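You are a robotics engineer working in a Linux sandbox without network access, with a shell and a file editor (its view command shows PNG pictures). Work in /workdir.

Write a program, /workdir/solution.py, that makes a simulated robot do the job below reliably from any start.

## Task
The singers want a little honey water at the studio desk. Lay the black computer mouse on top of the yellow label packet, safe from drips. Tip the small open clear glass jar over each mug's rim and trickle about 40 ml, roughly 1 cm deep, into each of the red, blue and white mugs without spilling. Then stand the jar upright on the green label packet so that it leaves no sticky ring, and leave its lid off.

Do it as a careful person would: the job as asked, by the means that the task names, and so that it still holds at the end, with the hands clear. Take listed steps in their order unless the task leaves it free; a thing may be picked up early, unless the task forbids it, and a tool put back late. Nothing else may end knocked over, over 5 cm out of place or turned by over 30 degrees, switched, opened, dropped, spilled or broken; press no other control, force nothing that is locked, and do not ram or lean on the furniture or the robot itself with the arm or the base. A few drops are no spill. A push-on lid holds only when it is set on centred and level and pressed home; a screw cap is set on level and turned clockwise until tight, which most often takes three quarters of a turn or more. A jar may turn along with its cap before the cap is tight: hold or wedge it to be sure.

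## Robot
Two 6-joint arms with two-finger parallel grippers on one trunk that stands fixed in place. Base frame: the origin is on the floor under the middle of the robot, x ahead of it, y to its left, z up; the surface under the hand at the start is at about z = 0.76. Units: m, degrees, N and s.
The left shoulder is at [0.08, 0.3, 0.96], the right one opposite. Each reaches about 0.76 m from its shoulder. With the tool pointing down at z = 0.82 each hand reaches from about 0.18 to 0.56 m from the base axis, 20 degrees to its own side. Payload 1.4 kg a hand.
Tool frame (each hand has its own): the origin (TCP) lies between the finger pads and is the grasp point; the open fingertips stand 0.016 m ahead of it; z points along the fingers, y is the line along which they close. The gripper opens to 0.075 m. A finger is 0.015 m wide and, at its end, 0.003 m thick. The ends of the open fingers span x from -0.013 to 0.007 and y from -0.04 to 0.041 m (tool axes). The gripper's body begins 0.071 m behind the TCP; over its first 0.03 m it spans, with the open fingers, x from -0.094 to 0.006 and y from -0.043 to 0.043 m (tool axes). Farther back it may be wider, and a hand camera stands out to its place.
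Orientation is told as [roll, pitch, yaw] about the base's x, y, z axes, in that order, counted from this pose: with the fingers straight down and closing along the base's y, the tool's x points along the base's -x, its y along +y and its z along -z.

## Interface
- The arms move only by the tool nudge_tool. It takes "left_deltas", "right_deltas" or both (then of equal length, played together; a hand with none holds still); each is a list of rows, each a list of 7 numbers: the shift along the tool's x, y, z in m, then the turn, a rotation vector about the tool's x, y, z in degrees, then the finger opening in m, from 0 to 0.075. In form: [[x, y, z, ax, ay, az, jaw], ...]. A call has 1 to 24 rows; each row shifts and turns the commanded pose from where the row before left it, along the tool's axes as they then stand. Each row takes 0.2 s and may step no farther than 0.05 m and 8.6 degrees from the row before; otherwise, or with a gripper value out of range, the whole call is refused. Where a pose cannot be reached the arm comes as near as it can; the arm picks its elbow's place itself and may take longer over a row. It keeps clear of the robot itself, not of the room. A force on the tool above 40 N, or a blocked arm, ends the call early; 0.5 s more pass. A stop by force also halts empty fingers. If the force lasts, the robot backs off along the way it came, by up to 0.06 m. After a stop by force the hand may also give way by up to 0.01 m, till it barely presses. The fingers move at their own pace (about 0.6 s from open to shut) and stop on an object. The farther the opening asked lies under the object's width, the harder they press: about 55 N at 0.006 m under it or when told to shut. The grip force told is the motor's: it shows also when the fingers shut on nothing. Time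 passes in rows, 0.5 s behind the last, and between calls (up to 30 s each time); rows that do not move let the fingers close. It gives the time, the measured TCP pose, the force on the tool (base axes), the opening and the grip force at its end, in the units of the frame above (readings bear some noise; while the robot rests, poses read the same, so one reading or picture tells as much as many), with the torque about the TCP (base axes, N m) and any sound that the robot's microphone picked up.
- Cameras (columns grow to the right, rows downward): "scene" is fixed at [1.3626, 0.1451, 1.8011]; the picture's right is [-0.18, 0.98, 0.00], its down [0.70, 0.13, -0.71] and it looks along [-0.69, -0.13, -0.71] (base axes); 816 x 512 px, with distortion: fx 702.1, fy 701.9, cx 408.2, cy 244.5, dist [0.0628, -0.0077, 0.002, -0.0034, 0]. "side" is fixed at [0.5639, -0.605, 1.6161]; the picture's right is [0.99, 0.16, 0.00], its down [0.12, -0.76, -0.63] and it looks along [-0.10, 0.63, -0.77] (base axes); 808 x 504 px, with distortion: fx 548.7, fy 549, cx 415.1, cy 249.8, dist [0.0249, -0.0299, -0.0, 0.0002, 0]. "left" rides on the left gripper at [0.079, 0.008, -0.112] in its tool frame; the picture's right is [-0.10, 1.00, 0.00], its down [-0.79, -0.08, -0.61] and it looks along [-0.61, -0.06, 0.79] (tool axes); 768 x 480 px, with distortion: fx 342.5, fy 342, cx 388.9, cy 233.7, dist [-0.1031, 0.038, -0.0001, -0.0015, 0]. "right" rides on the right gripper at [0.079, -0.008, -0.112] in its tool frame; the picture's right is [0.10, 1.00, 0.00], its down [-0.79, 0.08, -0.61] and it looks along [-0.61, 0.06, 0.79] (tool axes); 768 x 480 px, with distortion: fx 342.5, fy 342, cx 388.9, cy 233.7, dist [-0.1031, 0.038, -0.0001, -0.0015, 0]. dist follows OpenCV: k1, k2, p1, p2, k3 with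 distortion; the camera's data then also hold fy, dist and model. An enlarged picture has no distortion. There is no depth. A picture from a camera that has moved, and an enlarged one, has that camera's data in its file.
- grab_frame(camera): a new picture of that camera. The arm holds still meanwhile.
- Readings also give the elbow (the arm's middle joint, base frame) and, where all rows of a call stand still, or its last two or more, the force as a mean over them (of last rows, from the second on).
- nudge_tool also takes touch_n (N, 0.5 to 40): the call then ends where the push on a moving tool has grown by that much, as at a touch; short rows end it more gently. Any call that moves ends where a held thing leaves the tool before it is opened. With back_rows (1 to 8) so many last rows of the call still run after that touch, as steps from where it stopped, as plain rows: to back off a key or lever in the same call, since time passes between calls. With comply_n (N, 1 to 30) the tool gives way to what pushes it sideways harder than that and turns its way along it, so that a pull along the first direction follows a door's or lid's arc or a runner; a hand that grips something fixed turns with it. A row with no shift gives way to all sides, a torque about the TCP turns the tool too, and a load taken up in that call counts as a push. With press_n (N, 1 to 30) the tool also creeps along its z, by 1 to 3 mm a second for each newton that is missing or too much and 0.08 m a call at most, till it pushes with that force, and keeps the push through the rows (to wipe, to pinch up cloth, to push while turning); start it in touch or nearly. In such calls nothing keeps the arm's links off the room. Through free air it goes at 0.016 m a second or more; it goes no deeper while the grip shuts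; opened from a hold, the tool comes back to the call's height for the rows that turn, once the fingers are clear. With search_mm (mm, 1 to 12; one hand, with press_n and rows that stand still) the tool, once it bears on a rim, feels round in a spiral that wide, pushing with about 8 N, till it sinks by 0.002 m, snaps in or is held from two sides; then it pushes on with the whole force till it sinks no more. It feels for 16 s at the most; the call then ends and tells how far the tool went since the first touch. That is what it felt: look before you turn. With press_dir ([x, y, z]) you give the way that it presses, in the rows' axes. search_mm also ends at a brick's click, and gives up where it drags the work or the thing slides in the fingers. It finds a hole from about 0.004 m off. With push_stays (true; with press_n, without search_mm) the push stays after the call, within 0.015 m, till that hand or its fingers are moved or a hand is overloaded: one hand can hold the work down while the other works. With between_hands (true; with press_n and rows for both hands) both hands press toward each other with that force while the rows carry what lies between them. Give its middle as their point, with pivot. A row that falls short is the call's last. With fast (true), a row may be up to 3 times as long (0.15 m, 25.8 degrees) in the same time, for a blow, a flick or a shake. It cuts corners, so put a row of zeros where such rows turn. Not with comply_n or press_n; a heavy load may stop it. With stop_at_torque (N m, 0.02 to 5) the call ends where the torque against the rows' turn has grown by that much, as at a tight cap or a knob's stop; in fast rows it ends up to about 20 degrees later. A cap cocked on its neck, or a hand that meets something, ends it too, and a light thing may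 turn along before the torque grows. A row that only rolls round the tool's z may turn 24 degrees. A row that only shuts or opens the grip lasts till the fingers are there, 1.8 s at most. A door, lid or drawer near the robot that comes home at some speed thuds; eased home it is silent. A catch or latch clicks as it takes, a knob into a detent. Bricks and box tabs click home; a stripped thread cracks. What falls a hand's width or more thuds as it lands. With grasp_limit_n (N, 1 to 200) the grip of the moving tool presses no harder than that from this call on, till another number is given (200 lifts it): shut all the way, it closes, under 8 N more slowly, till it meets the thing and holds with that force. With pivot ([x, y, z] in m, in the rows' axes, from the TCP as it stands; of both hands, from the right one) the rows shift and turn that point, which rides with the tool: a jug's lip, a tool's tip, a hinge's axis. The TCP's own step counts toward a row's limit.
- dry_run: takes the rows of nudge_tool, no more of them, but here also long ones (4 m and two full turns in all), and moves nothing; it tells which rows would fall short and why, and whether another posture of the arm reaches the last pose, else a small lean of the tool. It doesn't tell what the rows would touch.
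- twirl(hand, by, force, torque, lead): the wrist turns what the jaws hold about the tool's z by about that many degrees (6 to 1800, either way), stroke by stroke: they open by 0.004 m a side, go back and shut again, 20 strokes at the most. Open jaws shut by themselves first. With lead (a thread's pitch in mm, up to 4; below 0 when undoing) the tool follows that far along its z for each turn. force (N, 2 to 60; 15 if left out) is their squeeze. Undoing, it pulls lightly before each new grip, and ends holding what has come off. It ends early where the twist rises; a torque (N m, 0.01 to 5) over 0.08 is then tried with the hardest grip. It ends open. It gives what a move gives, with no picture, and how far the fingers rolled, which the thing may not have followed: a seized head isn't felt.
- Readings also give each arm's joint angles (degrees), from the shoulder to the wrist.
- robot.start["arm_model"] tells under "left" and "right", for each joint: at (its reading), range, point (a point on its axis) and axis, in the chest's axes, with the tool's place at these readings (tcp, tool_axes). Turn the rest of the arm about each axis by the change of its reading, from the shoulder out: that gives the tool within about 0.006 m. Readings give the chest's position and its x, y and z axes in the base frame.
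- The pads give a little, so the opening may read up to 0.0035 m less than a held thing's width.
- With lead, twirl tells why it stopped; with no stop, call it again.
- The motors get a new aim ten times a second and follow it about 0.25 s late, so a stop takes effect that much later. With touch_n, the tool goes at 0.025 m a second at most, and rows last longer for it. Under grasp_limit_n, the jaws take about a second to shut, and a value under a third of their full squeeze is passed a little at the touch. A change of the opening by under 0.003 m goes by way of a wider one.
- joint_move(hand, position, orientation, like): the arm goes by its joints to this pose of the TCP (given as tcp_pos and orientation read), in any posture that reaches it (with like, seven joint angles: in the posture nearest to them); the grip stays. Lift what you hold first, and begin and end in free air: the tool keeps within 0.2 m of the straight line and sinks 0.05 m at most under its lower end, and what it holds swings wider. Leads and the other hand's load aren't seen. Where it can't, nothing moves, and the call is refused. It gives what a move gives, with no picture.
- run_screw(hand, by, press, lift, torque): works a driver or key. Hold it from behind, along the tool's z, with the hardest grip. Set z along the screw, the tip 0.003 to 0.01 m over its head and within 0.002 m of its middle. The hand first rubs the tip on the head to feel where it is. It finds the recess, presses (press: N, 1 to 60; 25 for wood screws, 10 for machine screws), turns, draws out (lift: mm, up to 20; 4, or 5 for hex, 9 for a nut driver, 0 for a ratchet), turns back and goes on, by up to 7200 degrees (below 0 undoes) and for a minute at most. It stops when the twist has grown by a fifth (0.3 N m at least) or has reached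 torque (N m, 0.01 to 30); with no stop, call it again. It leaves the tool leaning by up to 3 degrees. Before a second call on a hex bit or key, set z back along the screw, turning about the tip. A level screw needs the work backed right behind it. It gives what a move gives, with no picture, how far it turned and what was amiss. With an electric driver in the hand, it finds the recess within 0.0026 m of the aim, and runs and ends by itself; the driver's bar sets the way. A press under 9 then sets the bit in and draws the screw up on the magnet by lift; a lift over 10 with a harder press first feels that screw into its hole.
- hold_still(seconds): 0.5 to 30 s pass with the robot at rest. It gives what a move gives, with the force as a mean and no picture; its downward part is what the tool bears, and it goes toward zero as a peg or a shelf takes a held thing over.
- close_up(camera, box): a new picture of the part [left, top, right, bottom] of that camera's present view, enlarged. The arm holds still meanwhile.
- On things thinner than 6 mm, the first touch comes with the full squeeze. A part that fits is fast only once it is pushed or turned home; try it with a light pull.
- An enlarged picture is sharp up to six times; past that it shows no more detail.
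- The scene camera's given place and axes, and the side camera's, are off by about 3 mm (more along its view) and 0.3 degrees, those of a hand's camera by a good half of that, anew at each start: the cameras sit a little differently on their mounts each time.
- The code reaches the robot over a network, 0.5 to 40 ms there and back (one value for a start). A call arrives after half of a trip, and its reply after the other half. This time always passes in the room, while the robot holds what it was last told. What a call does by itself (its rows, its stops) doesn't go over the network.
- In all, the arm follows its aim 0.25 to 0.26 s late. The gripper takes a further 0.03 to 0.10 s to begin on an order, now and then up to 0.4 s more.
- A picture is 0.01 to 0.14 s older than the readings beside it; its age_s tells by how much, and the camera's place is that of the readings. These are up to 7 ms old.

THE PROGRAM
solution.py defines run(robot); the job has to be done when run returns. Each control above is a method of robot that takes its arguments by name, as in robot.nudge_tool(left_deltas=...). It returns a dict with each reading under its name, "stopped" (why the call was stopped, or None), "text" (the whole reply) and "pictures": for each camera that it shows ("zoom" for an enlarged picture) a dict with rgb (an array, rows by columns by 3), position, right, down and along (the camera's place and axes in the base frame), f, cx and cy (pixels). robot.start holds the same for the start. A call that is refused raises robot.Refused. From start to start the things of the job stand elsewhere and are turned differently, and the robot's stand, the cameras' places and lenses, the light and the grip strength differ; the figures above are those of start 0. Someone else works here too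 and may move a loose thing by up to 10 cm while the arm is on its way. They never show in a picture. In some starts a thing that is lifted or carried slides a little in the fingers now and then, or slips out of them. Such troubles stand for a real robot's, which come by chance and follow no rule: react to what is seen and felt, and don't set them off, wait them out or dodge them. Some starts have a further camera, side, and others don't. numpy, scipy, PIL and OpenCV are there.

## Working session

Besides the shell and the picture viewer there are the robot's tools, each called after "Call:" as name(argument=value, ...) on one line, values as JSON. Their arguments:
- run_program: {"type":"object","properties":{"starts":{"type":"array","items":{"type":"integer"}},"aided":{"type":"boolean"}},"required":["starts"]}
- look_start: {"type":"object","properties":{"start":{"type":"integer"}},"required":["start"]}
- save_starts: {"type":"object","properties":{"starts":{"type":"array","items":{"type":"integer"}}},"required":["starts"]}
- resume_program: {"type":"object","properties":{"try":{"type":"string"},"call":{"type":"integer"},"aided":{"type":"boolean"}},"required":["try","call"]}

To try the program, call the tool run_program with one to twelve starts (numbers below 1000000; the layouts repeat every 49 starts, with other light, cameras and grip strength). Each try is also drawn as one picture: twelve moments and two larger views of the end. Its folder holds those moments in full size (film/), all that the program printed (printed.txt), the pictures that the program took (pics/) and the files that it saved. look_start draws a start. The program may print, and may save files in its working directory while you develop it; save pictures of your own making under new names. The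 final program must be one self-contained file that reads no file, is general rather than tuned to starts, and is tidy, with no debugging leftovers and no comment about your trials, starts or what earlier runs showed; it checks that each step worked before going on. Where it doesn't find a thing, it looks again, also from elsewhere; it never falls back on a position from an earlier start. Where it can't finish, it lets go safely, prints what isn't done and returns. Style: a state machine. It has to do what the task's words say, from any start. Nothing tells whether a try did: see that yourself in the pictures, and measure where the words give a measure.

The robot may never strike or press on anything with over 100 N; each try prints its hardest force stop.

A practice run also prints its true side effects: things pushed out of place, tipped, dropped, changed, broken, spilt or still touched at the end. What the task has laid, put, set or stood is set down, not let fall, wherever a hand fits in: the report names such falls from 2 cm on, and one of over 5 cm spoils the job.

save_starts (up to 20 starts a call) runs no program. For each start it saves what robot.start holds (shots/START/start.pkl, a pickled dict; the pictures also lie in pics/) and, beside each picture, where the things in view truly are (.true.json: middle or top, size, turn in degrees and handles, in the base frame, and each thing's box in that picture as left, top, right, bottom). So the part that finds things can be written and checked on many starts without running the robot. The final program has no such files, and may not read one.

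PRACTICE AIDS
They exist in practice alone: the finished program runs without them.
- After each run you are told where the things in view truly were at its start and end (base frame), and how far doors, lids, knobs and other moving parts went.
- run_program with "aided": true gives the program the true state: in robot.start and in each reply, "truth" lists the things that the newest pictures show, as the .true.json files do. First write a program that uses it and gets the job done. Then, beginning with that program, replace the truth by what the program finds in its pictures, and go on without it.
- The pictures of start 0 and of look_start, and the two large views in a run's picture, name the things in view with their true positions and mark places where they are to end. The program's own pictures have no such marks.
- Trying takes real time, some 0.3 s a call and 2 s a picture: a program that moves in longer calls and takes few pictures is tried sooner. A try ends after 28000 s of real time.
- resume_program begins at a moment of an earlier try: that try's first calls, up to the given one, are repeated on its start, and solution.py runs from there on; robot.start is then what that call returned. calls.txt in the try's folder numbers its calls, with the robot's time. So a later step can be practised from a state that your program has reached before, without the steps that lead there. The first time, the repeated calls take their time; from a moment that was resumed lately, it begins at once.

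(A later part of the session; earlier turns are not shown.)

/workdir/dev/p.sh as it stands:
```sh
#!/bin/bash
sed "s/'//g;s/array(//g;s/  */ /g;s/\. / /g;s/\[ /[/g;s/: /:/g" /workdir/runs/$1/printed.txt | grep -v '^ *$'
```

Call:
run_program(starts=[0,2,3,7], aided=true)

```text
start 0: the program crashed; ended at 591 s after 475 calls; force stops 0; side effects: mug blue was pushed out of place; picture: runs/011_start0/film.png
truly, at the start (base frame, m): computer mouse middle [0.417, 0.274, 0.777], turned -49.0 degrees; label packet middle [0.399, 0.06, 0.77], turned -94.0 degrees; honey jar middle [0.511, -0.108, 0.808], turned 4.0 degrees; mug middle [0.558, 0.071, 0.807], turned -8.0 degrees; mug middle [0.624, -0.238, 0.807], turned 74.0 degrees; mug middle [0.434, -0.277, 0.807], turned 121.0 degrees; label packet middle [0.715, -0.006, 0.77], turned -54.0 degrees; enter key middle [0.526, 0.444, 0.779], slid to -0.0 (shut 0.0, open 0.002); lid middle [0.65, -0.35, 0.767], turned -90.0 degrees; space key middle [0.493, 0.591, 0.779], slid to -0.0 (shut 0.0, open 0.002); computer keyboard middle [0.535, 0.58, 0.772], turned -90.0 degrees; keyboard d five key middle [0.754, 0.337, 0.8], turned to -0.0 degrees (shut 0.0, open 2.0); keyboard g five key middle [0.754, 0.262, 0.8], turned to -0.0 degrees (shut 0.0, open 2.0); keyboard a five key middle [0.754, 0.237, 0.8], turned to -0.0 degrees (shut 0.0, open 2.0); keyboard e five key middle [0.763, 0.31, 0.8], turned to -0.0 degrees (shut 0.0, open 2.0); keyboard f five key middle [0.763, 0.289, 0.8], turned to -0.0 degrees (shut 0.0, open 2.0)
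truly, at the end (base frame, m): computer mouse middle [0.397, 0.055, 0.797], turned 178.0 degrees; label packet middle [0.399, 0.06, 0.77], turned -94.0 degrees; honey jar middle [0.693, -0.069, 0.808], turned -12.0 degrees; mug middle [0.558, 0.071, 0.807], turned -8.0 degrees; mug middle [0.569, -0.371, 0.807], turned 50.0 degrees; mug middle [0.434, -0.277, 0.807], turned 121.0 degrees; label packet middle [0.743, 0.02, 0.77], turned -45.0 degrees; space key middle [0.493, 0.591, 0.779], slid to -0.0 (shut 0.0, open 0.002); computer keyboard middle [0.535, 0.58, 0.772], turned -90.0 degrees; gourd shaker middle [0.9, -0.215, 0.795], turned -125.0 degrees; keyboard c six key middle [0.768, 0.187, 0.8], turned to -0.0 degrees (shut 0.0, open 2.0); enter key middle [0.526, 0.444, 0.779], slid to -0.0 (shut 0.0, open 0.002); lid middle [0.653, -0.359, 0.767], turned -78.0 degrees; keyboard b five key middle [0.763, 0.21, 0.8], turned to -0.0 degrees (shut 0.0, open 2.0); keyboard a sharp five key middle [0.794, 0.225, 0.808], turned to -0.0 degrees (shut 0.0, open 2.0); keyboard a five key middle [0.754, 0.237, 0.8], turned to -0.0 degrees (shut 0.0, open 2.0)
truly, parts that move: enter key slides from 0 (shut) to 2 (open) mm: -0 at the start, -0 to -0 on the way, -0 at the end; space key slides from 0 (shut) to 2 (open) mm: -0 at the start, -0 to -0 on the way, -0 at the end; keyboard d five key turns from 0 (shut) to 2 (open) degrees: -0 at the start, -0 to -0 on the way, -0 at the end; keyboard g five key turns from 0 (shut) to 2 (open) degrees: -0 at the start, -0 to -0 on the way, -0 at the end; keyboard a five key turns from 0 (shut) to 2 (open) degrees: -0 at the start, -0 to -0 on the way, -0 at the end; keyboard e five key turns from 0 (shut) to 2 (open) degrees: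 -0 at the start, -0 to -0 on the way, -0 at the end; keyboard f five key turns from 0 (shut) to 2 (open) degrees: -0 at the start, -0 to -0 on the way, -0 at the end; keyboard g three key turns from 0 (shut) to 2 (open) degrees: -0 at the start, -0 to -0 on the way, -0 at the end
-70 934] e [ 0.8  4.9 -4.2] 1.0 o68.5 F18 
  446 g ri g:100  lean 0.6 true 2 [-3.3  0.7  1.5]
  447 slide False [ 3.   1.4 49.7] dip 31.7  lean 0.6 true 2 [-3.3  0.7  1.5]
448 R 566.5 [691 -66 895] e [-2.5 -0.7 -2.4] 0.2 o68.5 F7 
  449 g ri g:99  lean 0.4 true 2 [-3.5  0.9  1.4]
450 R 568.1 [689 -68 861] e [-2.3 -4.8 -3.5] 0.3 o68.5 F1 
  451 g ri g:97  lean 0.2 true 3 [-4.2  1.2  1.2]
452 R 569.8 [690 -70 829] e [-1.2 -0.2  2.6] 0.7 o68.5 F1 
  453 g ri g:93  lean 0.4 true 2 [-4.1  0.8  0.9]
454 R 570.9 [690 -70 829] e [-1.6 -1.  -5.6] 0.5 o68.5 F9 
  455 g ri g:92  lean 0.6 true 3 [-5.1 -0.4  1.3]
456 R 572.2 [690 -70 829] e [ 0.2 -0.6 -0.2] 0.1 o68.5 F6 
  457 g ri g:91  lean 0.3 true 2 [-5.1  0.2  2.1]
458 R 573.4 [690 -70 829] e [-0.1  0.3 -1.2] 0.2 o68.5 F7 
  459 g ri g:93  lean 0.1 true 2 [-5.5 -0.4  1.2]
  460 slide False [ 3.   1.4 49.7] dip 31.7  lean 0.1 true 2 [-5.5 -0.4  1.2]
461 R 576.1 [690 -70 817] e [-0.4 -1.2  6.1] 0.5 o68.5 F2 
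  462 g ri g:99  lean 0.6 true 1 [-4.8 -0.7  1.4]
463 R 577.3 [690 -70 817] e [-3.2 -0.7 -5.1] 0.5 o68.5 F6 
  464 g ri g:82  lean 0.5 true 2 [-5.7 -0.5  1.6]
465 R 578.5 [690 -70 817] e [-1.9  0.2 -3.8] 0.8 o68.5 F8 
  466 g ri g:85  lean 0.7 true 3 [-5.7 -0.7  1.7]
467 R 579.8 [690 -70 817] e [2.2 2.4 3.4] 0.8 o68.5 F13 
  468 g ri g:92  lean 0.5 true 1 [-6.2 -1.9 -0.4]
469 R 582.0 [690 -70 808] e [-0.2  0.5  1.3] 0.3 o68.5 F1 
470 R 583.3 [690 -69 809] e [ 0.6 -0.1  0.1] 0.3 o68.5 F4 
471 R 584.7 [691 -70 809] e [-0.3 -0.2 -0.4] 0.1 o75.0 F3 
472 R 586.6 [655 -85 833] e [ 0.4  0.6 -7.3] 1.1 o75.0 F6 
473 R 589.8 [656 -85 916] e [6.7 2.6 4.4] 0.5 o75.0 F3 
  474 g ri g:98 j:90 
SET_DOWN: the jar didn't come to rest on the green packet
== give_up 474 right jar []
475 R 591.1 [663 -81 917] e [1.9 0.5 6.6] 0.4 o75.0 F9 
Not done: the jar is not on the green packet
{'red': 40.0, 'blue': 40.0, 'white': 40.0}
Traceback (most recent call last):
  File "solution.py", line 1495, in run
    finally: robot.save(); print(' '*3000)
             ~~~~~~~~~~^^
  File "solution.py", line 1491, in save
    def save(s): pickle.dump(s.log,open('log.pkl','wb'))
                 ~~~~~~~~~~~^^^^^^^^^^^^^^^^^^^^^^^^^^^^
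_pickle.PicklingError: Can't pickle <class '<run_path>.Belief'>: import of module '<run_path>' failed

start 2: the program crashed; ended at 273 s after 202 calls; force stops 0; side effects: none; picture: runs/011_start2/film.png
truly, at the start (base frame, m): computer mouse middle [0.422, 0.248, 0.777], turned 59.0 degrees; label packet middle [0.462, 0.112, 0.77], turned -3.0 degrees; honey jar middle [0.4, -0.038, 0.808], turned 166.0 degrees; mug middle [0.686, 0.084, 0.807], turned -50.0 degrees; mug middle [0.621, -0.175, 0.807], turned 161.0 degrees; mug middle [0.466, -0.267, 0.807], turned -4.0 degrees; label packet middle [0.536, -0.065, 0.77], turned 172.0 degrees; lid middle [0.6, -0.3, 0.767], turned -90.0 degrees; enter key middle [0.476, 0.494, 0.779], slid to -0.0 (shut 0.0, open 0.002); keyboard a five key middle [0.704, 0.287, 0.8], turned to -0.0 degrees (shut 0.0, open 2.0); keyboard g five key middle [0.704, 0.312, 0.8], turned to -0.0 degrees (shut 0.0, open 2.0); keyboard b five key middle [0.713, 0.26, 0.8], turned to -0.0 degrees (shut 0.0, open 2.0); keyboard f five key middle [0.713, 0.339, 0.8], turned to -0.0 degrees (shut 0.0, open 2.0); keyboard d five key middle [0.704, 0.387, 0.8], turned to -0.0 degrees (shut 0.0, open 2.0); keyboard e five key middle [0.713, 0.36, 0.8], turned to -0.0 degrees (shut 0.0, open 2.0); keyboard c six key middle [0.718, 0.237, 0.8], turned to -0.0 degrees (shut 0.0, open 2.0)
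truly, at the end (base frame, m): computer mouse middle [0.467, 0.113, 0.797], turned 90.0 degrees; label packet middle [0.463, 0.115, 0.77], turned -3.0 degrees; honey jar middle [0.534, -0.065, 0.828], turned 94.0 degrees; mug middle [0.686, 0.084, 0.807], turned -50.0 degrees; mug middle [0.621, -0.175, 0.807], turned 161.0 degrees; mug middle [0.466, -0.267, 0.807], turned -3.0 degrees; label packet middle [0.536, -0.065, 0.77], turned 172.0 degrees; space key middle [0.443, 0.641, 0.779], slid to -0.0 (shut 0.0, open 0.002); computer keyboard middle [0.485, 0.63, 0.772], turned -90.0 degrees; enter key middle [0.476, 0.494, 0.779], slid to -0.0 (shut 0.0, open 0.002); keyboard a three key middle [0.704, 0.637, 0.8], turned to -0.0 degrees (shut 0.0, open 2.0); keyboard g three key middle [0.704, 0.662, 0.8], turned to -0.0 degrees (shut 0.0, open 2.0); keyboard d four key middle [0.704, 0.562, 0.8], turned to -0.0 degrees (shut 0.0, open 2.0); keyboard b three key middle [0.713, 0.61, 0.8], turned to -0.0 degrees (shut 0.0, open 2.0); keyboard c four key middle [0.713, 0.589, 0.8], turned to -0.0 degrees (shut 0.0, open 2.0); keyboard f three key middle [0.712, 0.689, 0.8], turned to -0.0 degrees (shut 0.0, open 2.0)
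truly, parts that move: enter key slides from 0 (shut) to 2 (open) mm: -0 at the start, -0 to -0 on the way, -0 at the end; keyboard a five key turns from 0 (shut) to 2 (open) degrees: -0 at the start, -0 to -0 on the way, -0 at the end; keyboard g five key turns from 0 (shut) to 2 (open) degrees: -0 at the start, -0 to -0 on the way, -0 at the end; keyboard b five key turns from 0 (shut) to 2 (open) degrees: -0 at the start, -0 to -0 on the way, -0 at the end; keyboard f five key turns from 0 (shut) to 2 (open) degrees: -0 at the start, -0 to -0 on the way, -0 at the end; keyboard d five key turns from 0 (shut) to 2 (open) degrees: -0 at the start, -0 to -0 on the way, -0 at the end; keyboard e five key turns from 0 (shut) to 2 (open) degrees: -0 at the start, -0 to -0 on the way, -0 at the end; keyboard c six key turns from 0 (shut) to 2 (open) degrees: -0 at the start, -0 to -0 on the way, -0 at the end
rue 2 [8.4 3.1 2.4]
  169 slide False [-3.2 -2.3 50.4] dip 24.5  lean 1.3 true 2 [8.4 3.1 2.4]
170 R 237.3 [543 -58 893] e [ 1.2 -0.   0.1] 0.9 o68.0 F1 
  171 g ri 1:87 3:90  lean 1.7 true 2 [10.3  0.6 -0.8]
  172 c sc g:98  lean 1.7 true 2 [10.3  1.6 -0.8]
173 R 240.7 [542 -61 849] e [-0.6 -0.  -0.8] 0.2 o68.0 F2 
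  174 g ri g:92 3:78  lean 0.4 true 0 [ 9.7  1.6 -0.4]
175 R 243.3 [542 -61 849] e [-0.4 -0.2 -1.7] 0.3 o68.0 F3 
  176 g ri g:96 3:76  lean 0.4 true 1 [10.3  1.  -0.7]
177 R 245.0 [542 -61 849] e [-0.1  0.1 -2.3] 0.1 o68.0 F6 
  178 g ri g:93 1:64 3:75  lean 0.2 true 1 [10.2  1.7 -0.7]
179 R 246.6 [542 -60 849] e [ 0.8  0.5 -0.5] 0.2 o68.0 F5 
  180 g ri g:94 3:76  lean 0.1 true 1 [ 9.6  1.3 -0.3]
  181 slide False [-3.2 -2.3 50.4] dip 24.5  lean 0.1 true 1 [ 9.6  1.3 -0.3]
182 R 249.9 [542 -60 837] e [1.5 2.2 5.9] 1.2 o68.0 F0 
  183 g ri g:93 1:65 3:69  lean 1.3 true 1 [10.   2.1 -0.4]
184 R 251.5 [542 -60 837] e [-1.2 -0.2 -6.1] 0.8 o68.0 F3 
  185 g ri 1:67 3:72 g:92  lean 0.7 true 1 [10.8  1.4 -0.4]
186 R 253.0 [542 -60 837] e [-1.6 -0.5 -6.9] 0.9 o68.0 F3 
  187 g ri 1:63 3:67 g:93  lean 0.9 true 1 [10.8  2.2 -1. ]
188 R 254.6 [542 -60 837] e [-1.4 -1.3 -0.1] 0.4 o68.0 F6 
  189 g ri g:90 3:67  lean 0.4 true 1 [10.   1.8 -0.4]
190 R 256.9 [542 -60 828] e [-0.1 -0.2  4.8] 0.4 o68.0 F1 
191 R 258.2 [542 -60 833] e [-1.1 -0.5 -3.3] 0.5 o68.0 F2 
192 R 259.6 [541 -61 830] e [0.3 0.4 0.3] 0.1 o75.1 F1 
193 R 261.5 [508 -36 848] e [-1.3 -1.2 -1.5] 0.5 o75.1 F2 
194 R 264.7 [507 -38 936] e [-1.6  0.9  1.2] 0.1 o75.1 F3 
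  195 g ri 2:88 1:98 3:75 j:81 
== survey 195 right jar []
197 R 271.6 [ 329 -621 1000] e [0.5 3.2 2.5] 0.8 o75.1 F3 
  198 g ri  
199 L 272.6 [ 329  621 1000] e [1.  0.6 0.6] 0.3 o75.1 F2 
  200 g le  
  201 c sc m:94 
  202 c sc j:95 
== decide 202 right jar []
The job is done.
{'red': 40.0, 'blue': 40.0, 'white': 40.0}
Traceback (most recent call last):
  File "solution.py", line 1495, in run
    finally: robot.save(); print(' '*3000)
             ~~~~~~~~~~^^
  File "solution.py", line 1491, in save
    def save(s): pickle.dump(s.log,open('log.pkl','wb'))
                 ~~~~~~~~~~~^^^^^^^^^^^^^^^^^^^^^^^^^^^^
_pickle.PicklingError: Can't pickle <class '<run_path>.Belief'>: import of module '<run_path>' failed

start 3: the program crashed; ended at 258 s after 207 calls; force stops 0; side effects: none; picture: runs/011_start3/film.png
truly, at the start (base frame, m): computer mouse middle [0.467, 0.198, 0.777], turned -170.0 degrees; label packet middle [0.412, 0.057, 0.77], turned -177.0 degrees; honey jar middle [0.42, -0.043, 0.808], turned 12.0 degrees; mug middle [0.621, 0.054, 0.807], turned -80.0 degrees; mug middle [0.712, -0.193, 0.807], turned -95.0 degrees; mug middle [0.449, -0.207, 0.807], turned 5.0 degrees; label packet middle [0.612, -0.074, 0.77], turned 9.0 degrees; enter key middle [0.526, 0.444, 0.779], slid to -0.0 (shut 0.0, open 0.002); lid middle [0.65, -0.35, 0.767], turned -90.0 degrees; space key middle [0.493, 0.591, 0.779], slid to -0.0 (shut 0.0, open 0.002); computer keyboard middle [0.535, 0.58, 0.772], turned -90.0 degrees; keyboard d five key middle [0.754, 0.337, 0.8], turned to -0.0 degrees (shut 0.0, open 2.0); keyboard g five key middle [0.754, 0.262, 0.8], turned to -0.0 degrees (shut 0.0, open 2.0); keyboard a five key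 middle [0.754, 0.237, 0.8], turned to -0.0 degrees (shut 0.0, open 2.0); keyboard e five key middle [0.763, 0.31, 0.8], turned to -0.0 degrees (shut 0.0, open 2.0); keyboard f five key middle [0.763, 0.289, 0.8], turned to -0.0 degrees (shut 0.0, open 2.0)
truly, at the end (base frame, m): computer mouse middle [0.42, 0.056, 0.797], turned -87.0 degrees; label packet middle [0.412, 0.057, 0.77], turned -177.0 degrees; honey jar middle [0.611, -0.073, 0.828], turned 54.0 degrees; mug middle [0.621, 0.054, 0.807], turned -80.0 degrees; mug middle [0.712, -0.193, 0.807], turned -95.0 degrees; mug middle [0.449, -0.207, 0.807], turned 5.0 degrees; label packet middle [0.612, -0.074, 0.77], turned 9.0 degrees; space key middle [0.493, 0.591, 0.779], slid to -0.0 (shut 0.0, open 0.002); computer keyboard middle [0.535, 0.58, 0.772], turned -90.0 degrees; enter key middle [0.526, 0.444, 0.779], slid to -0.0 (shut 0.0, open 0.002)
truly, parts that move: enter key slides from 0 (shut) to 2 (open) mm: -0 at the start, -0 to -0 on the way, -0 at the end; space key slides from 0 (shut) to 2 (open) mm: -0 at the start, -0 to -0 on the way, -0 at the end; keyboard d five key turns from 0 (shut) to 2 (open) degrees: -0 at the start, -0 to -0 on the way, -0 at the end; keyboard g five key turns from 0 (shut) to 2 (open) degrees: -0 at the start, -0 to -0 on the way, -0 at the end; keyboard a five key turns from 0 (shut) to 2 (open) degrees: -0 at the start, -0 to -0 on the way, -0 at the end; keyboard e five key turns from 0 (shut) to 2 (open) degrees: -0 at the start, -0 to -0 on the way, -0 at the end; keyboard f five key turns from 0 (shut) to 2 (open) degrees: -0 at the start, -0 to -0 on the way, -0 at the end; keyboard b five key turns from 0 (shut) to 2 (open) degrees: -0 at the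 start, -0 to -0 on the way, -0 at the end
e [-3.5 -2.6 52.9] dip 34.4  lean 2.0 true 3 [13.5  0.3  8.4]
175 R 226.3 [620 -79 894] e [0.7 3.2 7. ] 0.6 o67.3 F3 
  176 g ri 1:89 m:98  lean 1.2 true 5 [ 8.6  3.7 -1.4]
  177 c sc g:100  lean 1.2 true 5 [ 8.6  3.7 -1.4]
178 R 228.4 [617 -78 852] e [-1.1  0.4 -0.8] 0.5 o67.3 F1 
  179 g ri g:99 2:72 m:94  lean 0.5 true 5 [ 9.   3.  -2.8]
180 R 229.9 [617 -78 852] e [-0.2  0.3 -2.4] 0.3 o67.3 F8 
  181 g ri g:99 m:98 2:88  lean 0.4 true 5 [ 9.   3.4 -3.3]
182 R 231.5 [617 -78 852] e [ 1.  -1.9 -2.3] 0.1 o67.3 F3 
  183 g ri g:100 2:79 m:98  lean 0.0 true 5 [ 9.1  2.8 -3.1]
184 R 232.9 [617 -78 852] e [-2.6 -0.7 -4.4] 0.5 o67.3 F9 
  185 g ri g:100 m:98 2:77  lean 0.4 true 5 [ 8.5  3.1 -2.4]
  186 slide False [-3.5 -2.6 52.9] dip 34.4  lean 0.4 true 5 [ 8.5  3.1 -2.4]
187 R 236.3 [617 -78 840] e [3.3 0.1 7.5] 1.2 o67.3 F2 
  188 g ri g:100 2:65 m:91  lean 1.2 true 6 [ 8.9  3.  -2.7]
189 R 237.8 [617 -78 840] e [-1.3 -0.7 -3.2] 0.4 o67.3 F10 
  190 g ri g:100 2:76 m:94  lean 0.3 true 5 [ 8.7  3.1 -2.8]
191 R 239.3 [617 -78 840] e [1.9 1.8 1.3] 0.6 o67.3 F3 
  192 g ri g:100 m:96  lean 0.6 true 5 [ 9.   3.2 -2.8]
193 R 241.0 [617 -78 840] e [ 1.3 -1.7  0.5] 0.2 o67.3 F7 
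  194 g ri g:99 2:70 m:96  lean 0.1 true 5 [ 8.5  2.4 -3. ]
195 R 243.2 [617 -78 831] e [-1.6  0.5  0.9] 0.4 o67.3 F1 
196 R 244.6 [616 -77 832] e [ 0.7 -0.9  0.7] 0.4 o67.3 F3 
197 R 246.1 [617 -78 832] e [-0.1  0.5 -0.1] 0.1 o75.0 F2 
198 R 248.0 [ 604 -113  858] e [-1.   1.5 -4.7] 0.5 o75.0 F6 
199 R 250.3 [ 603 -112  910] e [-0.7 -0.4 -0.6] 0.4 o75.0 F2 
  200 g ri 1:87 m:97 j:82 2:89 y:91 
== survey 200 right jar []
202 R 257.2 [ 330 -621 1000] e [-1.7  2.1  6.8] 0.8 o75.0 F3 
  203 g ri  
204 L 258.2 [330 621 999] e [ 0.4  0.4 -0.4] 0.1 o75.0 F4 
  205 g le  
  206 c sc m:89 
  207 c sc j:97 
== decide 207 right jar []
The job is done.
{'red': 40.0, 'blue': 40.0, 'white': 40.0}
Traceback (most recent call last):
  File "solution.py", line 1495, in run
    finally: robot.save(); print(' '*3000)
             ~~~~~~~~~~^^
  File "solution.py", line 1491, in save
    def save(s): pickle.dump(s.log,open('log.pkl','wb'))
                 ~~~~~~~~~~~^^^^^^^^^^^^^^^^^^^^^^^^^^^^
_pickle.PicklingError: Can't pickle <class '<run_path>.Belief'>: import of module '<run_path>' failed

start 7: the program crashed; ended at 283 s after 202 calls; force stops 0; side effects: none; picture: runs/011_start7/film.png
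truly, at the start (base frame, m): computer mouse middle [0.409, 0.212, 0.777], turned 89.0 degrees; label packet middle [0.449, 0.091, 0.77], turned 138.0 degrees; honey jar middle [0.374, -0.057, 0.808], turned -99.0 degrees; mug middle [0.661, 0.071, 0.807], turned -178.0 degrees; mug middle [0.654, -0.152, 0.807], turned 1.0 degrees; mug middle [0.486, -0.189, 0.807], turned -85.0 degrees; label packet middle [0.58, -0.053, 0.77], turned -4.0 degrees; enter key middle [0.476, 0.444, 0.779], slid to -0.0 (shut 0.0, open 0.002); lid middle [0.6, -0.35, 0.767], turned -90.0 degrees; desk writing board middle [0.558, -0.153, 0.679], slid to 0.0 (shut 0.0, open 0.32); space key middle [0.443, 0.591, 0.779], slid to -0.0 (shut 0.0, open 0.002); computer keyboard middle [0.485, 0.58, 0.772], turned -90.0 degrees; keyboard d five key middle [0.704, 0.337, 0.8], turned to -0.0 degrees (shut 0.0, open 2.0); keyboard g five key middle [0.704, 0.262, 0.8], turned to -0.0 degrees (shut 0.0, open 2.0); keyboard a five key middle [0.704, 0.237, 0.8], turned to -0.0 degrees (shut 0.0, open 2.0); keyboard e five key middle [0.713, 0.31, 0.8], turned to -0.0 degrees (shut 0.0, open 2.0)
truly, at the end (base frame, m): computer mouse middle [0.452, 0.089, 0.797], turned 49.0 degrees; label packet middle [0.449, 0.091, 0.77], turned 138.0 degrees; honey jar middle [0.58, -0.054, 0.828], turned -168.0 degrees; mug middle [0.661, 0.071, 0.807], turned -178.0 degrees; mug middle [0.654, -0.152, 0.807], turned 1.0 degrees; mug middle [0.486, -0.189, 0.807], turned -85.0 degrees; label packet middle [0.58, -0.053, 0.77], turned -4.0 degrees; space key middle [0.443, 0.591, 0.779], slid to -0.0 (shut 0.0, open 0.002); computer keyboard middle [0.485, 0.58, 0.772], turned -90.0 degrees; enter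 key middle [0.476, 0.444, 0.779], slid to -0.0 (shut 0.0, open 0.002); keyboard g three key middle [0.704, 0.612, 0.8], turned to -0.0 degrees (shut 0.0, open 2.0); keyboard a three key middle [0.704, 0.587, 0.8], turned to -0.0 degrees (shut 0.0, open 2.0); keyboard d three key middle [0.704, 0.687, 0.8], turned to -0.0 degrees (shut 0.0, open 2.0); keyboard f three key middle [0.712, 0.639, 0.8], turned to -0.0 degrees (shut 0.0, open 2.0); keyboard e three key middle [0.712, 0.66, 0.8], turned to -0.0 degrees (shut 0.0, open 2.0); keyboard b three key middle [0.713, 0.56, 0.8], turned to -0.0 degrees (shut 0.0, open 2.0)
truly, parts that move: enter key slides from 0 (shut) to 2 (open) mm: -0 at the start, -0 to -0 on the way, -0 at the end; desk writing board slides from 0 (shut) to 320 (open) mm: 0 at the start, 0 to 0 on the way, 0 at the end; space key slides from 0 (shut) to 2 (open) mm: -0 at the start, -0 to -0 on the way, -0 at the end; keyboard d five key turns from 0 (shut) to 2 (open) degrees: -0 at the start, -0 to -0 on the way, -0 at the end; keyboard g five key turns from 0 (shut) to 2 (open) degrees: -0 at the start, -0 to -0 on the way, -0 at the end; keyboard a five key turns from 0 (shut) to 2 (open) degrees: -0 at the start, -0 to -0 on the way, -0 at the end; keyboard e five key turns from 0 (shut) to 2 (open) degrees: -0 at the start, -0 to -0 on the way, -0 at the end; keyboard f five key turns from 0 (shut) to 2 (open) degrees: -0 at the start, -0 to -0 on the way, -0 at the end
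1 R 244.5 [ 501 -197  943] e [ 1.4 -0.1  2.6] 0.1 o69.1 F4 
  172 slide False [-2.9 -3.8 52.4] dip 21.7  lean 0.1 true 4 [ 9.   4.5 -3.6]
== decide 172 right jar ['red', 'blue', 'white']
== set_down 172 right jar ['red', 'blue', 'white']
173 R 249.7 [583 -47 943] e [-0.7  1.4  1.4] 0.6 o69.1 F9 
  174 g ri 2:83 3:85  lean 1.0 true 4 [10.8  4.2 -0.3]
  175 c sc g:98  lean 1.0 true 4 [10.8  4.2 -0.3]
  176 slide False [-2.9 -3.8 52.4] dip 21.7  lean 1.0 true 4 [10.8  4.2 -0.3]
177 R 254.1 [584 -45 896] e [-2.  -0.3 -0.5] 0.3 o69.1 F3 
  178 g ri 2:92 3:86  lean 0.5 true 3 [10.6  3.9 -3.4]
  179 c sc g:99  lean 0.5 true 3 [10.6  3.9 -3.4]
180 R 256.3 [583 -47 851] e [0.5 0.9 1.9] 0.4 o69.1 F1 
  181 g ri 2:68 3:61 g:94 1:69  lean 0.2 true 3 [ 9.2  4.8 -2.3]
  182 c sc 3:88  lean 0.2 true 3 [ 9.2  4.8 -2.3]
  183 slide False [-2.9 -3.8 52.4] dip 21.7  lean 0.2 true 3 [ 9.2  4.8 -2.3]
184 R 260.4 [583 -46 839] e [-1.1 -1.3 -1.5] 0.3 o69.1 F1 
  185 g ri 2:65 3:66 g:94 1:68  lean 0.2 true 3 [ 9.9  4.5 -2.2]
186 R 262.0 [583 -46 839] e [-1.   0.4 -1.2] 0.6 o69.1 F5 
  187 g ri 2:67 3:64 g:98 1:72  lean 0.6 true 3 [10.   4.5 -2.4]
188 R 263.6 [583 -46 839] e [0.7 1.4 0.1] 0.3 o69.1 F4 
  189 g ri 2:67 3:66 g:99 1:74  lean 0.1 true 3 [10.1  4.9 -2.4]
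190 R 266.0 [583 -46 830] e [-0.6 -0.6  2.9] 0.5 o69.1 F1 
191 R 267.4 [583 -46 833] e [ 0.   0.2 -1.3] 0.3 o69.1 F2 
192 R 268.9 [583 -46 832] e [ 0.1 -0.2 -0.1] 0.0 o75.0 F3 
193 R 270.8 [543 -34 848] e [ 2.   2.1 -1.9] 0.3 o75.0 F6 
194 R 274.2 [545 -32 943] e [-0.6  0.4  2.3] 0.2 o75.0 F3 
  195 g ri 2:85 3:84 j:80 
== survey 195 right jar []
197 R 281.3 [ 329 -621 1000] e [-1.7  2.5  4.2] 0.8 o75.0 F3 
  198 g ri  
199 L 282.3 [ 329  621 1000] e [ 0.4  0.1 -0.2] 0.3 o75.0 F3 
  200 g le  
  201 c sc m:93 
  202 c sc j:96 
== decide 202 right jar []
The job is done.
{'red': 40.0, 'blue': 40.0, 'white': 40.0}
Traceback (most recent call last):
  File "solution.py", line 1495, in run
    finally: robot.save(); print(' '*3000)
             ~~~~~~~~~~^^
  File "solution.py", line 1491, in save
    def save(s): pickle.dump(s.log,open('log.pkl','wb'))
                 ~~~~~~~~~~~^^^^^^^^^^^^^^^^^^^^^^^^^^^^
_pickle.PicklingError: Can't pickle <class '<run_path>.Belief'>: import of module '<run_path>' failed
```

```bash
cd /workdir; dev/p.sh 011_start0 | grep -n -E "^(==|[A-Z_]+:|plan)" | cut -c1-150 | head -50; dev/p.sh 011_start0 | sed -n 1,135p | cut -c1-140
```

```text
1:== rise 0 left None []
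4:== survey 2 left None []
23:== decide 14 left None []
24:plan mouse 2.0 left [75 0 0.]
25:== take 14 left mouse []
56:== decide 45 left mouse []
57:== set_down 45 left mouse []
74:== survey 61 left mouse []
81:== decide 68 left mouse []
82:plan jar 0.0 right 45.939238480985345 3
83:== take 68 right jar [red, blue, white]
114:== decide 99 right jar [red, blue, white]
115:== pour 99 right jar [red, blue, white]
130:== decide 114 right jar [red, blue, white]
131:== pour 114 right jar [red, blue, white]
148:== decide 131 right jar [red, blue, white]
149:== pour 131 right jar [red, blue, white]
167:== decide 149 right jar [red, blue, white]
168:== set_down 149 right jar [red, blue, white]
183:SET_DOWN:the hand didnt get to its place
184:== recover 163 right jar []
191:== survey 169 right jar []
197:== decide 175 right jar []
198:== set_down 175 right jar []
226:SET_DOWN:the jar didnt come to rest on the green packet
227:== recover 202 right jar []
229:== survey 203 right jar []
236:== decide 209 right jar []
237:plan jar 0.0 right 45.939238480985345 0
238:== take 209 right jar []
263:== decide 234 right jar []
264:== set_down 234 right jar []
279:SET_DOWN:the hand didnt get to its place
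280:== recover 248 right jar []
287:== survey 254 right jar []
293:== decide 260 right jar []
294:== set_down 260 right jar []
309:SET_DOWN:the hand didnt get to its place
310:== recover 275 right jar []
317:== survey 281 right jar []
323:== decide 287 right jar []
324:== set_down 287 right jar []
332:SET_DOWN:not where it was:third mug
333:== recover 294 right jar []
336:== survey 296 right jar []
344:== decide 303 right jar []
345:== set_down 303 right jar []
368:SET_DOWN:the jar didnt come to rest on the green packet
369:== recover 325 right jar []
371:== survey 326 right jar []
== rise 0 left None []
1 L 2.0 [397 302 954] e [-1.7 1.2 -2.1] 0.5 o75.0 F2 
2 R 4.0 [397 -300 954] e [0.1 -0.9 -1 ] 0.4 o75.0 F2 
== survey 2 left None []
3 L 7.5 [329 621 1000] e [1.2 -1.6 -0.1] 0.8 o75.0 F4 
 4 g le 
5 R 11.2 [329 -621 1000] e [-1.5 -0.3 0.2] 0.5 o75.0 F3 
 6 g ri 
 7 search scene 1 [(74, 546, 80, 760), (68, 446, -283, 760), (68, 622, -247, 760)]
 8 c sc 1:97 
 8 search scene 2 [(68, 446, -287, 760), (67, 622, -247, 760), (50, 322, 140, 760)]
 9 c sc 2:98 
 9 search scene 3 [(66, 622, -247, 760), (51, 322, 140, 760), (48, 770, 212, 760)]
 10 c sc 3:92 
 10 search scene g [(83, 718, 0, 760), (33, 766, 20, 760), (26, 658, -11, 760)]
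 11 c sc g:100 
 11 search scene y [(73, 402, 64, 760), (41, 446, 60, 760), (38, 346, 68, 760)]
 12 c sc y:99 
 12 search scene m [(81, 418, 280, 760), (51, 310, 132, 760), (49, 358, -323, 760)]
 13 c sc m:76 
 13 search scene j [(50, 514, -103, 760), (34, 710, -307, 760), (33, 610, 88, 760)]
 14 c sc j:93 
== decide 14 left None []
plan mouse 2.0 left [75 0 0.]
== take 14 left mouse []
15 R 30.6 [329 -621 1000] e [0.6 1.2 -1.1] 0.4 o75.0 F4 
16 L 34.4 [479 276 1000] e [2.1 2.9 0.1] 1.1 o75.0 F5 
 17 g le g:94 1:98 
 18 c sc m:92 
20 L 37.7 [404 269 904] e [0.1 -2.3 2 ] 0.9 o75.0 F4 
 21 g le m:82 1:98 
22 L 39.6 [405 270 865] e [-0.3 -0.3 -2.1] 0.5 o75.0 F1 
 23 g le m:79 1:97 
24 L 41.5 [405 270 823] e [-1.1 0.2 -0.6] 0.3 o75.0 F1 
 25 g le m:86 
26 L 42.8 [406 269 823] e [-1.9 0.1 -1.4] 0.6 o75.0 F3 
 27 g le m:97 
28 L 44.0 [406 269 823] e [-1.5 -1.2 -2 ] 0.3 o75.0 F5 
 29 g le m:96 
30 L 45.2 [406 268 823] e [0.6 -0.6 2.2] 0.3 o75.0 F3 
 31 g le m:97 
32 L 46.5 [410 272 802] e [-1.1 -2.1 0.2] 0.6 o75.0 F3 
 33 g le m:100 
34 L 48.2 [414 276 780] e [-0.5 -0 0.9] 0.2 o75.0 F1 
 35 g le m:99 
36 L 49.4 [414 276 780] e [-0.4 -1.2 -2.5] 0.5 o75.0 F3 
 37 g le m:100 
38 L 50.5 [413 276 780] e [-0.6 0.5 -1.2] 0.4 o75.0 F4 
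 39 g le m:97 
40 L 51.8 [413 276 780] e [-1.6 -0.8 0.1] 0.2 o75.0 F4 
 41 g le m:94 
42 L 53.5 [412 276 779] e [0.3 0.1 -0.2] 0.2 o64.9 F1 
43 L 54.9 [412 276 779] e [-0.4 0.2 0.2] 0.2 o64.9 F1 
44 L 58.8 [412 276 905] e [0 -2.4 0.1] 0.5 o64.9 F3 
 45 slide False [0 3.7 19.8] dip 75.3 lean 0.5 true 0 [-3.1 2.3 4.7]
== decide 45 left mouse []
== set_down 45 left mouse []
46 L 65.5 [397 67 905] e [-2 -1.4 2.1] 0.4 o64.9 F4 
 47 g le 1:98 3:79 y:95 2:81 j:95 lean 0.7 true 2 [-4.7 4.2 1.2]
 48 slide False [-0 3.7 19.8] dip 75.3 lean 0.7 true 2 [-4.7 4.2 1.2]
49 L 69.2 [394 70 864] e [-0 -3.2 0.6] 0.2 o64.9 F2 
 50 g le 1:97 3:74 y:100 j:100 lean 0.3 true 2 [-6.3 5 2.6]
51 L 71.6 [393 64 819] e [-0.5 -1.4 -1.9] 0.5 o64.9 F2 
 52 g le 3:73 1:98 y:94 lean 0.3 true 2 [-7.8 5.9 2.7]
 53 slide False [-0 3.7 19.8] dip 75.3 lean 0.3 true 2 [-7.8 5.9 2.7]
54 L 74.6 [391 64 807] e [-0.3 -0.7 -1 ] 0.3 o64.9 F1 
 55 g le 3:68 1:94 y:100 lean 0.3 true 2 [-8.2 7.1 3.7]
56 L 76.9 [390 65 798] e [0.6 -0.1 5.1] 0.1 o64.9 F3 
57 L 78.3 [391 65 803] e [-0.2 -1 -1.1] 0.4 o64.9 F6 
58 L 79.8 [391 64 802] e [-2.7 1.6 -3.8] 0.4 o75.0 F3 
59 L 82.0 [391 75 846] e [-3 -0.3 -4.7] 0.7 o75.0 F2 
60 L 84.3 [388 75 904] e [2.2 -1.7 -0.1] 0.3 o75.0 F6 
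 61 g le 1:97 m:94 2:80 3:70 j:100 
== survey 61 left mouse []
63 L 91.5 [329 621 1000] e [2.5 1.9 4.1] 0.9 o75.0 F4 
 64 g le 
65 R 92.6 [329 -621 1000] e [-0.2 -1.7 0.6] 0.0 o75.0 F5 
 66 g ri 
 67 c sc m:83 
 68 c sc j:95 
== decide 68 left mouse []
plan jar 0.0 right 45.939238480985345 3
== take 68 right jar [red, blue, white]
69 L 94.7 [329 621 1000] e [-1.6 -0.2 1.2] 0.3 o75.0 F4 
70 R 99.6 [444 -131 1000] e [-3.7 1.8 1.5] 0.4 o75.0 F2 
 71 g ri g:96 1:91 3:93 
 72 c sc j:92 
74 R 102.2 [465 -123 924] e [-1.3 0 -0.7] 0.6 o75.0 F4 
 75 g ri 1:86 3:80 j:85 
76 R 104.3 [464 -122 875] e [1.3 -1.3 -0.5] 0.2 o75.0 F1 
 77 g ri 1:84 3:83 j:79 m:100 
78 R 106.5 [466 -123 827] e [0.2 -0 -0.2] 0.2 o75.0 F4 
 79 g ri 3:62 1:57 j:85 m:75 
 80 c sc 1:96 
81 R 108.3 [483 -115 816] e [2.4 0.8 1.2] 0.4 o75.0 F4 
 82 g ri 1:59 3:68 j:78 
 83 c sc 1:96 
84 R 110.8 [502 -107 805] e [1 -0.5 2.7] 0.7 o75.0 F4 
 85 g ri 1:60 3:70 j:85 
 86 c sc 1:96 
87 R 113.0 [503 -106 806] e [0.9 0.3 -0.8] 0.4 o75.0 F5 
 88 g ri 1:59 3:68 j:82 
 89 c sc 1:96 
90 R 115.5 [504 -106 806] e [-0.5 -0.8 -1.1] 0.4 o75.0 F4 
 91 g ri 1:62 3:69 j:79 
 92 c sc 1:96 
93 R 117.8 [504 -106 806] e [-0.6 -0.1 -1.4] 0.3 o75.0 F3 
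 94 g ri 1:55 3:66 j:79 
 95 c sc 1:97 
96 R 120.6 [504 -106 804] e [0.3 -0.2 0.6] 0.1 o68.0 F1 
97 R 121.9 [504 -106 805] e [0.4 1.6 1.2] 0.5 o68.0 F3 
98 R 125.9 [504 -105 929] e [-1.1 1.2 -3.3] 0.7 o68.0 F6 
 99 slide True [-3.1 -1.4 44.9] dip 34.9 lean 5.3 true 0 [-2.5 3.2 2.7]
== decide 99 right jar [red, blue, white]
== pour 99 right jar [red, blue, white]
100 R 129.5 [555 53 929] e [-3.6 1.8 4.2] 0.2 o68.0 F5 
 101 g ri 1:88 lean 0.1 true 6 [-3.4 2.3 0.5]
 102 slide False [-3.1 -1.4 44.9] dip 34.9 lean 0.1 true 6 [-4.4 2.3 0.5]
103 R 133.3 [569 39 929] e [-0.4 -0.1 -5.6] 1.1 o68.0 F6 
 104 g ri 1:92 lean 25.8 true 28 [-4 1.4 0.9]
105 R 136.0 [577 32 921] e [-0.1 0.7 4.3] 0.7 o68.0 F2 
 106 g ri 1:86 lean 52.2 true 54 [-4.2 0.2 2.2]
 107 slide False [-3.1 -1.4 44.9] dip 34.9 lean 52.2 true 54 [-4.2 0.2 2.2]
108 R 138.5 [577 32 921] e [-0.6 -0.7 -0.9] 0.4 o68.0 F8 
 109 g ri 1:89 g:97 lean 52.3 true 54 [-3.4 0.6 1.6]
110 R 140.8 [577 32 914] e [-0.9 1.7 -0.2] 0.7 o68.0 F4 
112 R 142.8 [572 37 927] e [0.4 1.5 -4.1] 0.5 o68.0 F5 
113 R 145.4 [555 53 929] e [2.2 1 5.2] 0.7 o68.0 F8 
 114 slide False [-3.1 -1.4 44.9] dip 34.9 lean 0.5 true 5 [-3.5 0.5 3.2]
== decide 114 right jar [red, blue, white]
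== pour 114 right jar [red, blue, white]
115 R 150.3 [618 -283 929] e [3 -5.6 -4.7] 0.4 o68.0 F7 
 116 g ri g:94 3:93 lean 0.8 true 6 [-3.3 2.1 0.5]
 117 slide False [-3.1 -1.4 44.9] dip 34.9 lean 0.8 true 6 [-3.3 2.1 0.5]
118 R 154.4 [623 -305 928] e [-1.5 1.6 2.9] 0.4 o68.0 F6 
```

View /workdir/runs/011_start0/film.png

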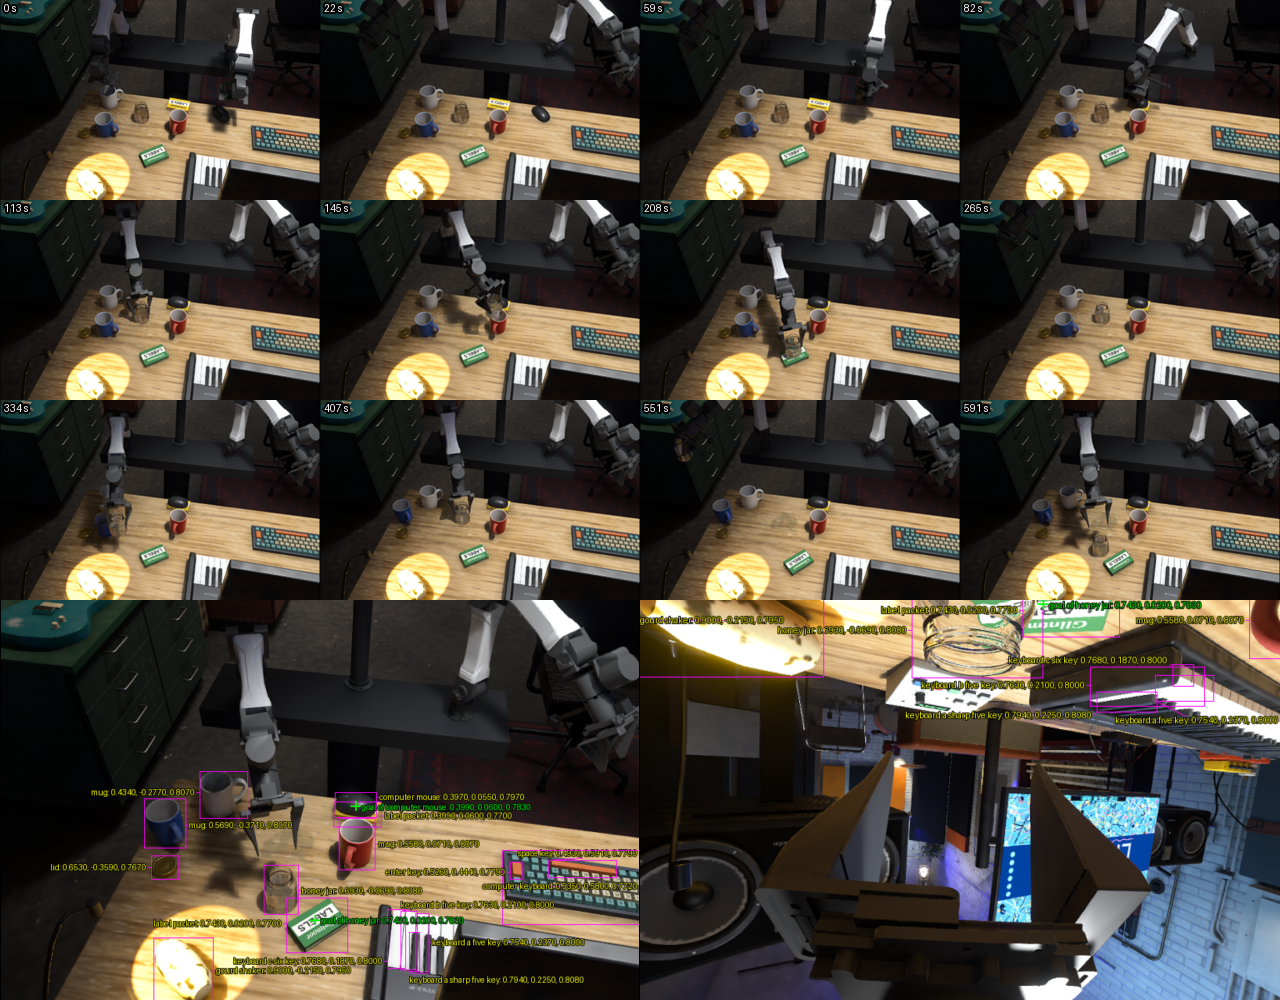

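```bash
cd /workdir && for s in 0 2 3 7; do echo "-- $s"; dev/p.sh 011_start$s | grep -E "^([A-Z_]+:|plan)|slide True" | cut -c1-130 | head -9; done; dev/p.sh 011_start0 | sed -n '168,183p;264,279p' | cut -c1-110; ls runs/011_start0/pics | head -5; ls runs/011_start0/pics | wc -l; cat dev/flow.py
```

```text
-- 0
plan mouse 2.0 left [75 0 0.]
plan jar 0.0 right 45.939238480985345 3
 99 slide True [-3.1 -1.4 44.9] dip 34.9 lean 5.3 true 0 [-2.5 3.2 2.7]
 149 slide True [-2.1 -0.9 45.6] dip 30.9 lean 4.3 true 5 [-3.5 -0.2 -1.1]
 153 slide True [-1.4 -0.6 47.3] dip 36.0 lean 5.8 true 4 [-4 -0.3 2.8]
SET_DOWN:the hand didnt get to its place
 178 slide True [-6 -2.7 53.6] dip 33.8 lean 4.3 true 3 [-0.6 1.8 -1.2]
SET_DOWN:the jar didnt come to rest on the green packet
plan jar 0.0 right 45.939238480985345 0
-- 2
plan mouse 2.0 left [75 0 0.]
 36 slide True [-0 -2.4 15.4] dip 74.7 lean 0.9 true 1 [1.4 4.3 4.8]
plan jar 3.8 right 52.69047304696279 3
 90 slide True [-3.4 -2.5 51.3] dip 20.2 lean 52.9 true 52 [6 -0.9 1.9]
POUR:the jar slid in the fingers
 118 slide True [-2.1 -1.5 51.3] dip 26.2 lean 6.2 true 4 [5.7 2.6 3.2]
 121 slide True [-1.6 -1.2 51.9] dip 22.5 lean 3.1 true 2 [11.8 4.2 -0.1]
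 124 slide True [-1.7 -1.3 51.6] dip 25.7 lean 3.3 true 2 [10.7 5.5 -0 ]
 143 slide True [-2.3 -1.7 51.1] dip 21.5 lean 4.2 true 2 [10.2 -0.2 -0.5]
-- 3
plan mouse 2.1 left [65 0 0.]
 44 slide True [0 0.6 15.8] dip 62.5 lean 3.3 true 1 [-1.4 -0.4 3.7]
plan jar 0.0 right 45.939238480985345 3
 87 slide True [-2.7 -1.9 46.6] dip 35.6 lean 6.2 true 1 [3.7 1.3 -0.3]
 105 slide True [-2.4 -1.7 46.3] dip 24.5 lean 12.0 true 6 [11.1 2.6 -2.8]
 108 slide True [-2 -1.5 46.4] dip 34.7 lean 10.4 true 5 [11 7.7 -0.6]
 129 slide True [-4 -2.9 46.8] dip 31.0 lean 2.9 true 5 [14.2 4.9 2.4]
 133 slide True [-3.5 -2.6 46.1] dip 36.0 lean 6.2 true 1 [8.2 3.2 0.8]
 142 slide True [-1.3 -1 46.8] dip 36.3 lean 67.9 true 70 [7.7 -2.4 -0.3]
-- 7
plan mouse 2.0 left [75 0 0.]
 35 slide True [0 -4 16.4] dip 77.3 lean 2.6 true 0 [-1.2 3.3 3.7]
 38 slide True [0 -6.3 15 ] dip 74.2 lean 2.7 true 2 [-0.1 4.8 3.3]
plan jar 2.3 right 52.69047304696279 3
 86 slide True [-2.4 -3 51.4] dip 21.0 lean 5.1 true 1 [8.3 3.6 3.8]
 110 slide True [-1.6 -2.1 51.1] dip 29.0 lean 58.5 true 59 [7.9 1.6 3.2]
POUR:the jar slid in the fingers
 121 slide True [-2.8 -3.6 52.6] dip 25.8 lean 2.4 true 3 [9.6 8.6 -1.9]
 129 slide True [-2.9 -3.8 52.4] dip 21.7 lean 60.3 true 59 [11.1 1.6 -1.1]
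== set_down 149 right jar [red, blue, white]
150 R 197.3 [687 -14 930] e [-0.9 4.9 0.4] 0.7 o67.2 F12 
 151 g ri lean 0.6 true 4 [-3.3 0.1 4.4]
 152 c sc g:100 lean 0.6 true 4 [-3.3 0 4.4]
 153 slide True [-1.4 -0.6 47.3] dip 36.0 lean 5.8 true 4 [-4 -0.3 2.8]
154 R 201.2 [698 -7 889] e [-3.1 -3.3 -8.3] 1.3 o67.2 F15 
 155 g ri g:100 lean 1.5 true 1 [-3.2 1.2 -0.6]
156 R 203.1 [711 -3 847] e [-14.5 -6.5 -21.7] 0.7 o67.2 F5 
 157 g ri g:100 lean 0.6 true 2 [-2.7 2 -0.7]
158 R 204.8 [711 -3 847] e [-14.2 -6 -19.3] 0.3 o67.2 F3 
 159 g ri g:100 lean 0.2 true 1 [-4.1 1.1 0.5]
160 R 206.4 [711 -3 847] e [-13.4 -5.1 -20 ] 0.2 o67.2 F6 
 161 g ri g:100 lean 0.2 true 1 [-4.5 1.3 0.1]
162 R 208.0 [711 -4 847] e [-13.3 -6.3 -19.8] 0.2 o67.2 F7 
 163 g ri g:100 lean 0.2 true 1 [-3.9 1.9 0.2]
SET_DOWN:the hand didnt get to its place
== set_down 234 right jar []
235 R 300.4 [691 -13 929] e [0.2 -1.7 3 ] 0.4 o67.2 F12 
 236 g ri lean 0.4 true 1 [-2.5 2.3 3.1]
 237 c sc g:99 lean 0.4 true 1 [-2.5 2.3 3.1]
 238 slide True [-1.9 -0.8 45.8] dip 32.1 lean 3.6 true 1 [-5.1 1.6 2.2]
239 R 303.5 [701 -9 889] e [-1.7 0.6 -0.9] 0.2 o67.2 F11 
 240 g ri g:100 lean 1.6 true 1 [-4.7 0.9 0.5]
241 R 305.4 [710 -4 845] e [-2.3 -2.2 -20.5] 0.3 o67.2 F5 
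 242 g ri g:99 lean 0.3 true 2 [-3.9 1.9 -0.8]
243 R 306.8 [710 -4 845] e [-5.9 -4.5 -18.2] 0.7 o67.2 F11 
 244 g ri g:99 lean 0.8 true 3 [-4.8 1.1 -0.2]
245 R 308.3 [710 -4 845] e [-6.7 -2 -20.5] 0.6 o67.2 F5 
 246 g ri g:99 lean 0.4 true 3 [-4.1 1.5 -0.4]
247 R 309.8 [710 -4 845] e [-3.5 -2.1 -21.6] 0.3 o67.2 F12 
 248 g ri g:98 lean 0.4 true 2 [-4.4 1.6 0 ]
SET_DOWN:the hand didnt get to its place
000_left.json
000_left.png
000_right.json
000_right.png
000_scene.json
488
import numpy as np
prof=[(0.0323, 0.005), (0.0323, 0.065), (0.0245, 0.08), (0.0245, 0.096)]
zs=np.linspace(.005,.096,400); rs=np.interp(zs,[p[1] for p in prof],[p[0] for p in prof]); R=.0245
def vol(t,h):  # liquid surface h over the lip
    lvl=.096*np.cos(t)-R*np.sin(t)+h; d=np.clip((lvl-zs*np.cos(t))/np.sin(t)/rs,-1,1)
    return np.trapezoid(rs**2*(np.arccos(-d)+d*np.sqrt(1-d*d)),zs)*1e6
from scipy.optimize import brentq
def Q(t,V,C):
    if V<=vol(t,0): return 0
    h=brentq(lambda h:vol(t,h)-V,0,.06); s=np.linspace(0,h/np.sin(t),30)
    return C*np.trapezoid(2*np.sqrt(np.maximum(s*(2*R-s),0))*np.sqrt(2*9.81*np.maximum(h-s*np.sin(t),0)),s)*1e6
def sim(rows,V,C=.6,out=None):
    dt=.01; T=np.arange(0,.2*len(rows)+.5,dt); a=np.interp(T,.2*np.arange(len(rows)),rows); x=a[0]; V0=V; low=0; top=0
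    for c in a:
        x+=(c-x)*dt/.12; q=Q(np.radians(x),V,C); V-=q*dt; low+=q*dt*(q<6); top=max(top,q)
    return V0-V,low,top
if __name__=='__main__':
    for t in range(56,94,3): v=vol(np.radians(t),0); print(t,round(v),round(5+v/3.277,1),end='; ')
    print()
    for C in(.4,.6):
      V=160
      for t0,t1 in((54,69),(63,77.5),(71,86)):
        r=sim(np.r_[np.linspace(t0,t1,9),[t1]*18,t1-4,t1-8],V,C); V-=r[0]; print('static',C,np.round(r,1),round(5+V/3.277,1))
      for n,hold,ts in((5,3,(71,79.5,88)),(5,1,(73,81.5,90)),(4,6,(70,78.5,87)),(8,2,(71,79.5,88))):
        V=160
        for t1 in ts:
          r=sim(np.r_[np.linspace(t1-17,t1,n+1),[t1]*hold,t1-7,t1-14,t1-21],V,C); V-=r[0]; print((n,hold,t1),np.round(r,1),round(5+V/3.277,1),end='  ')
        print()
```

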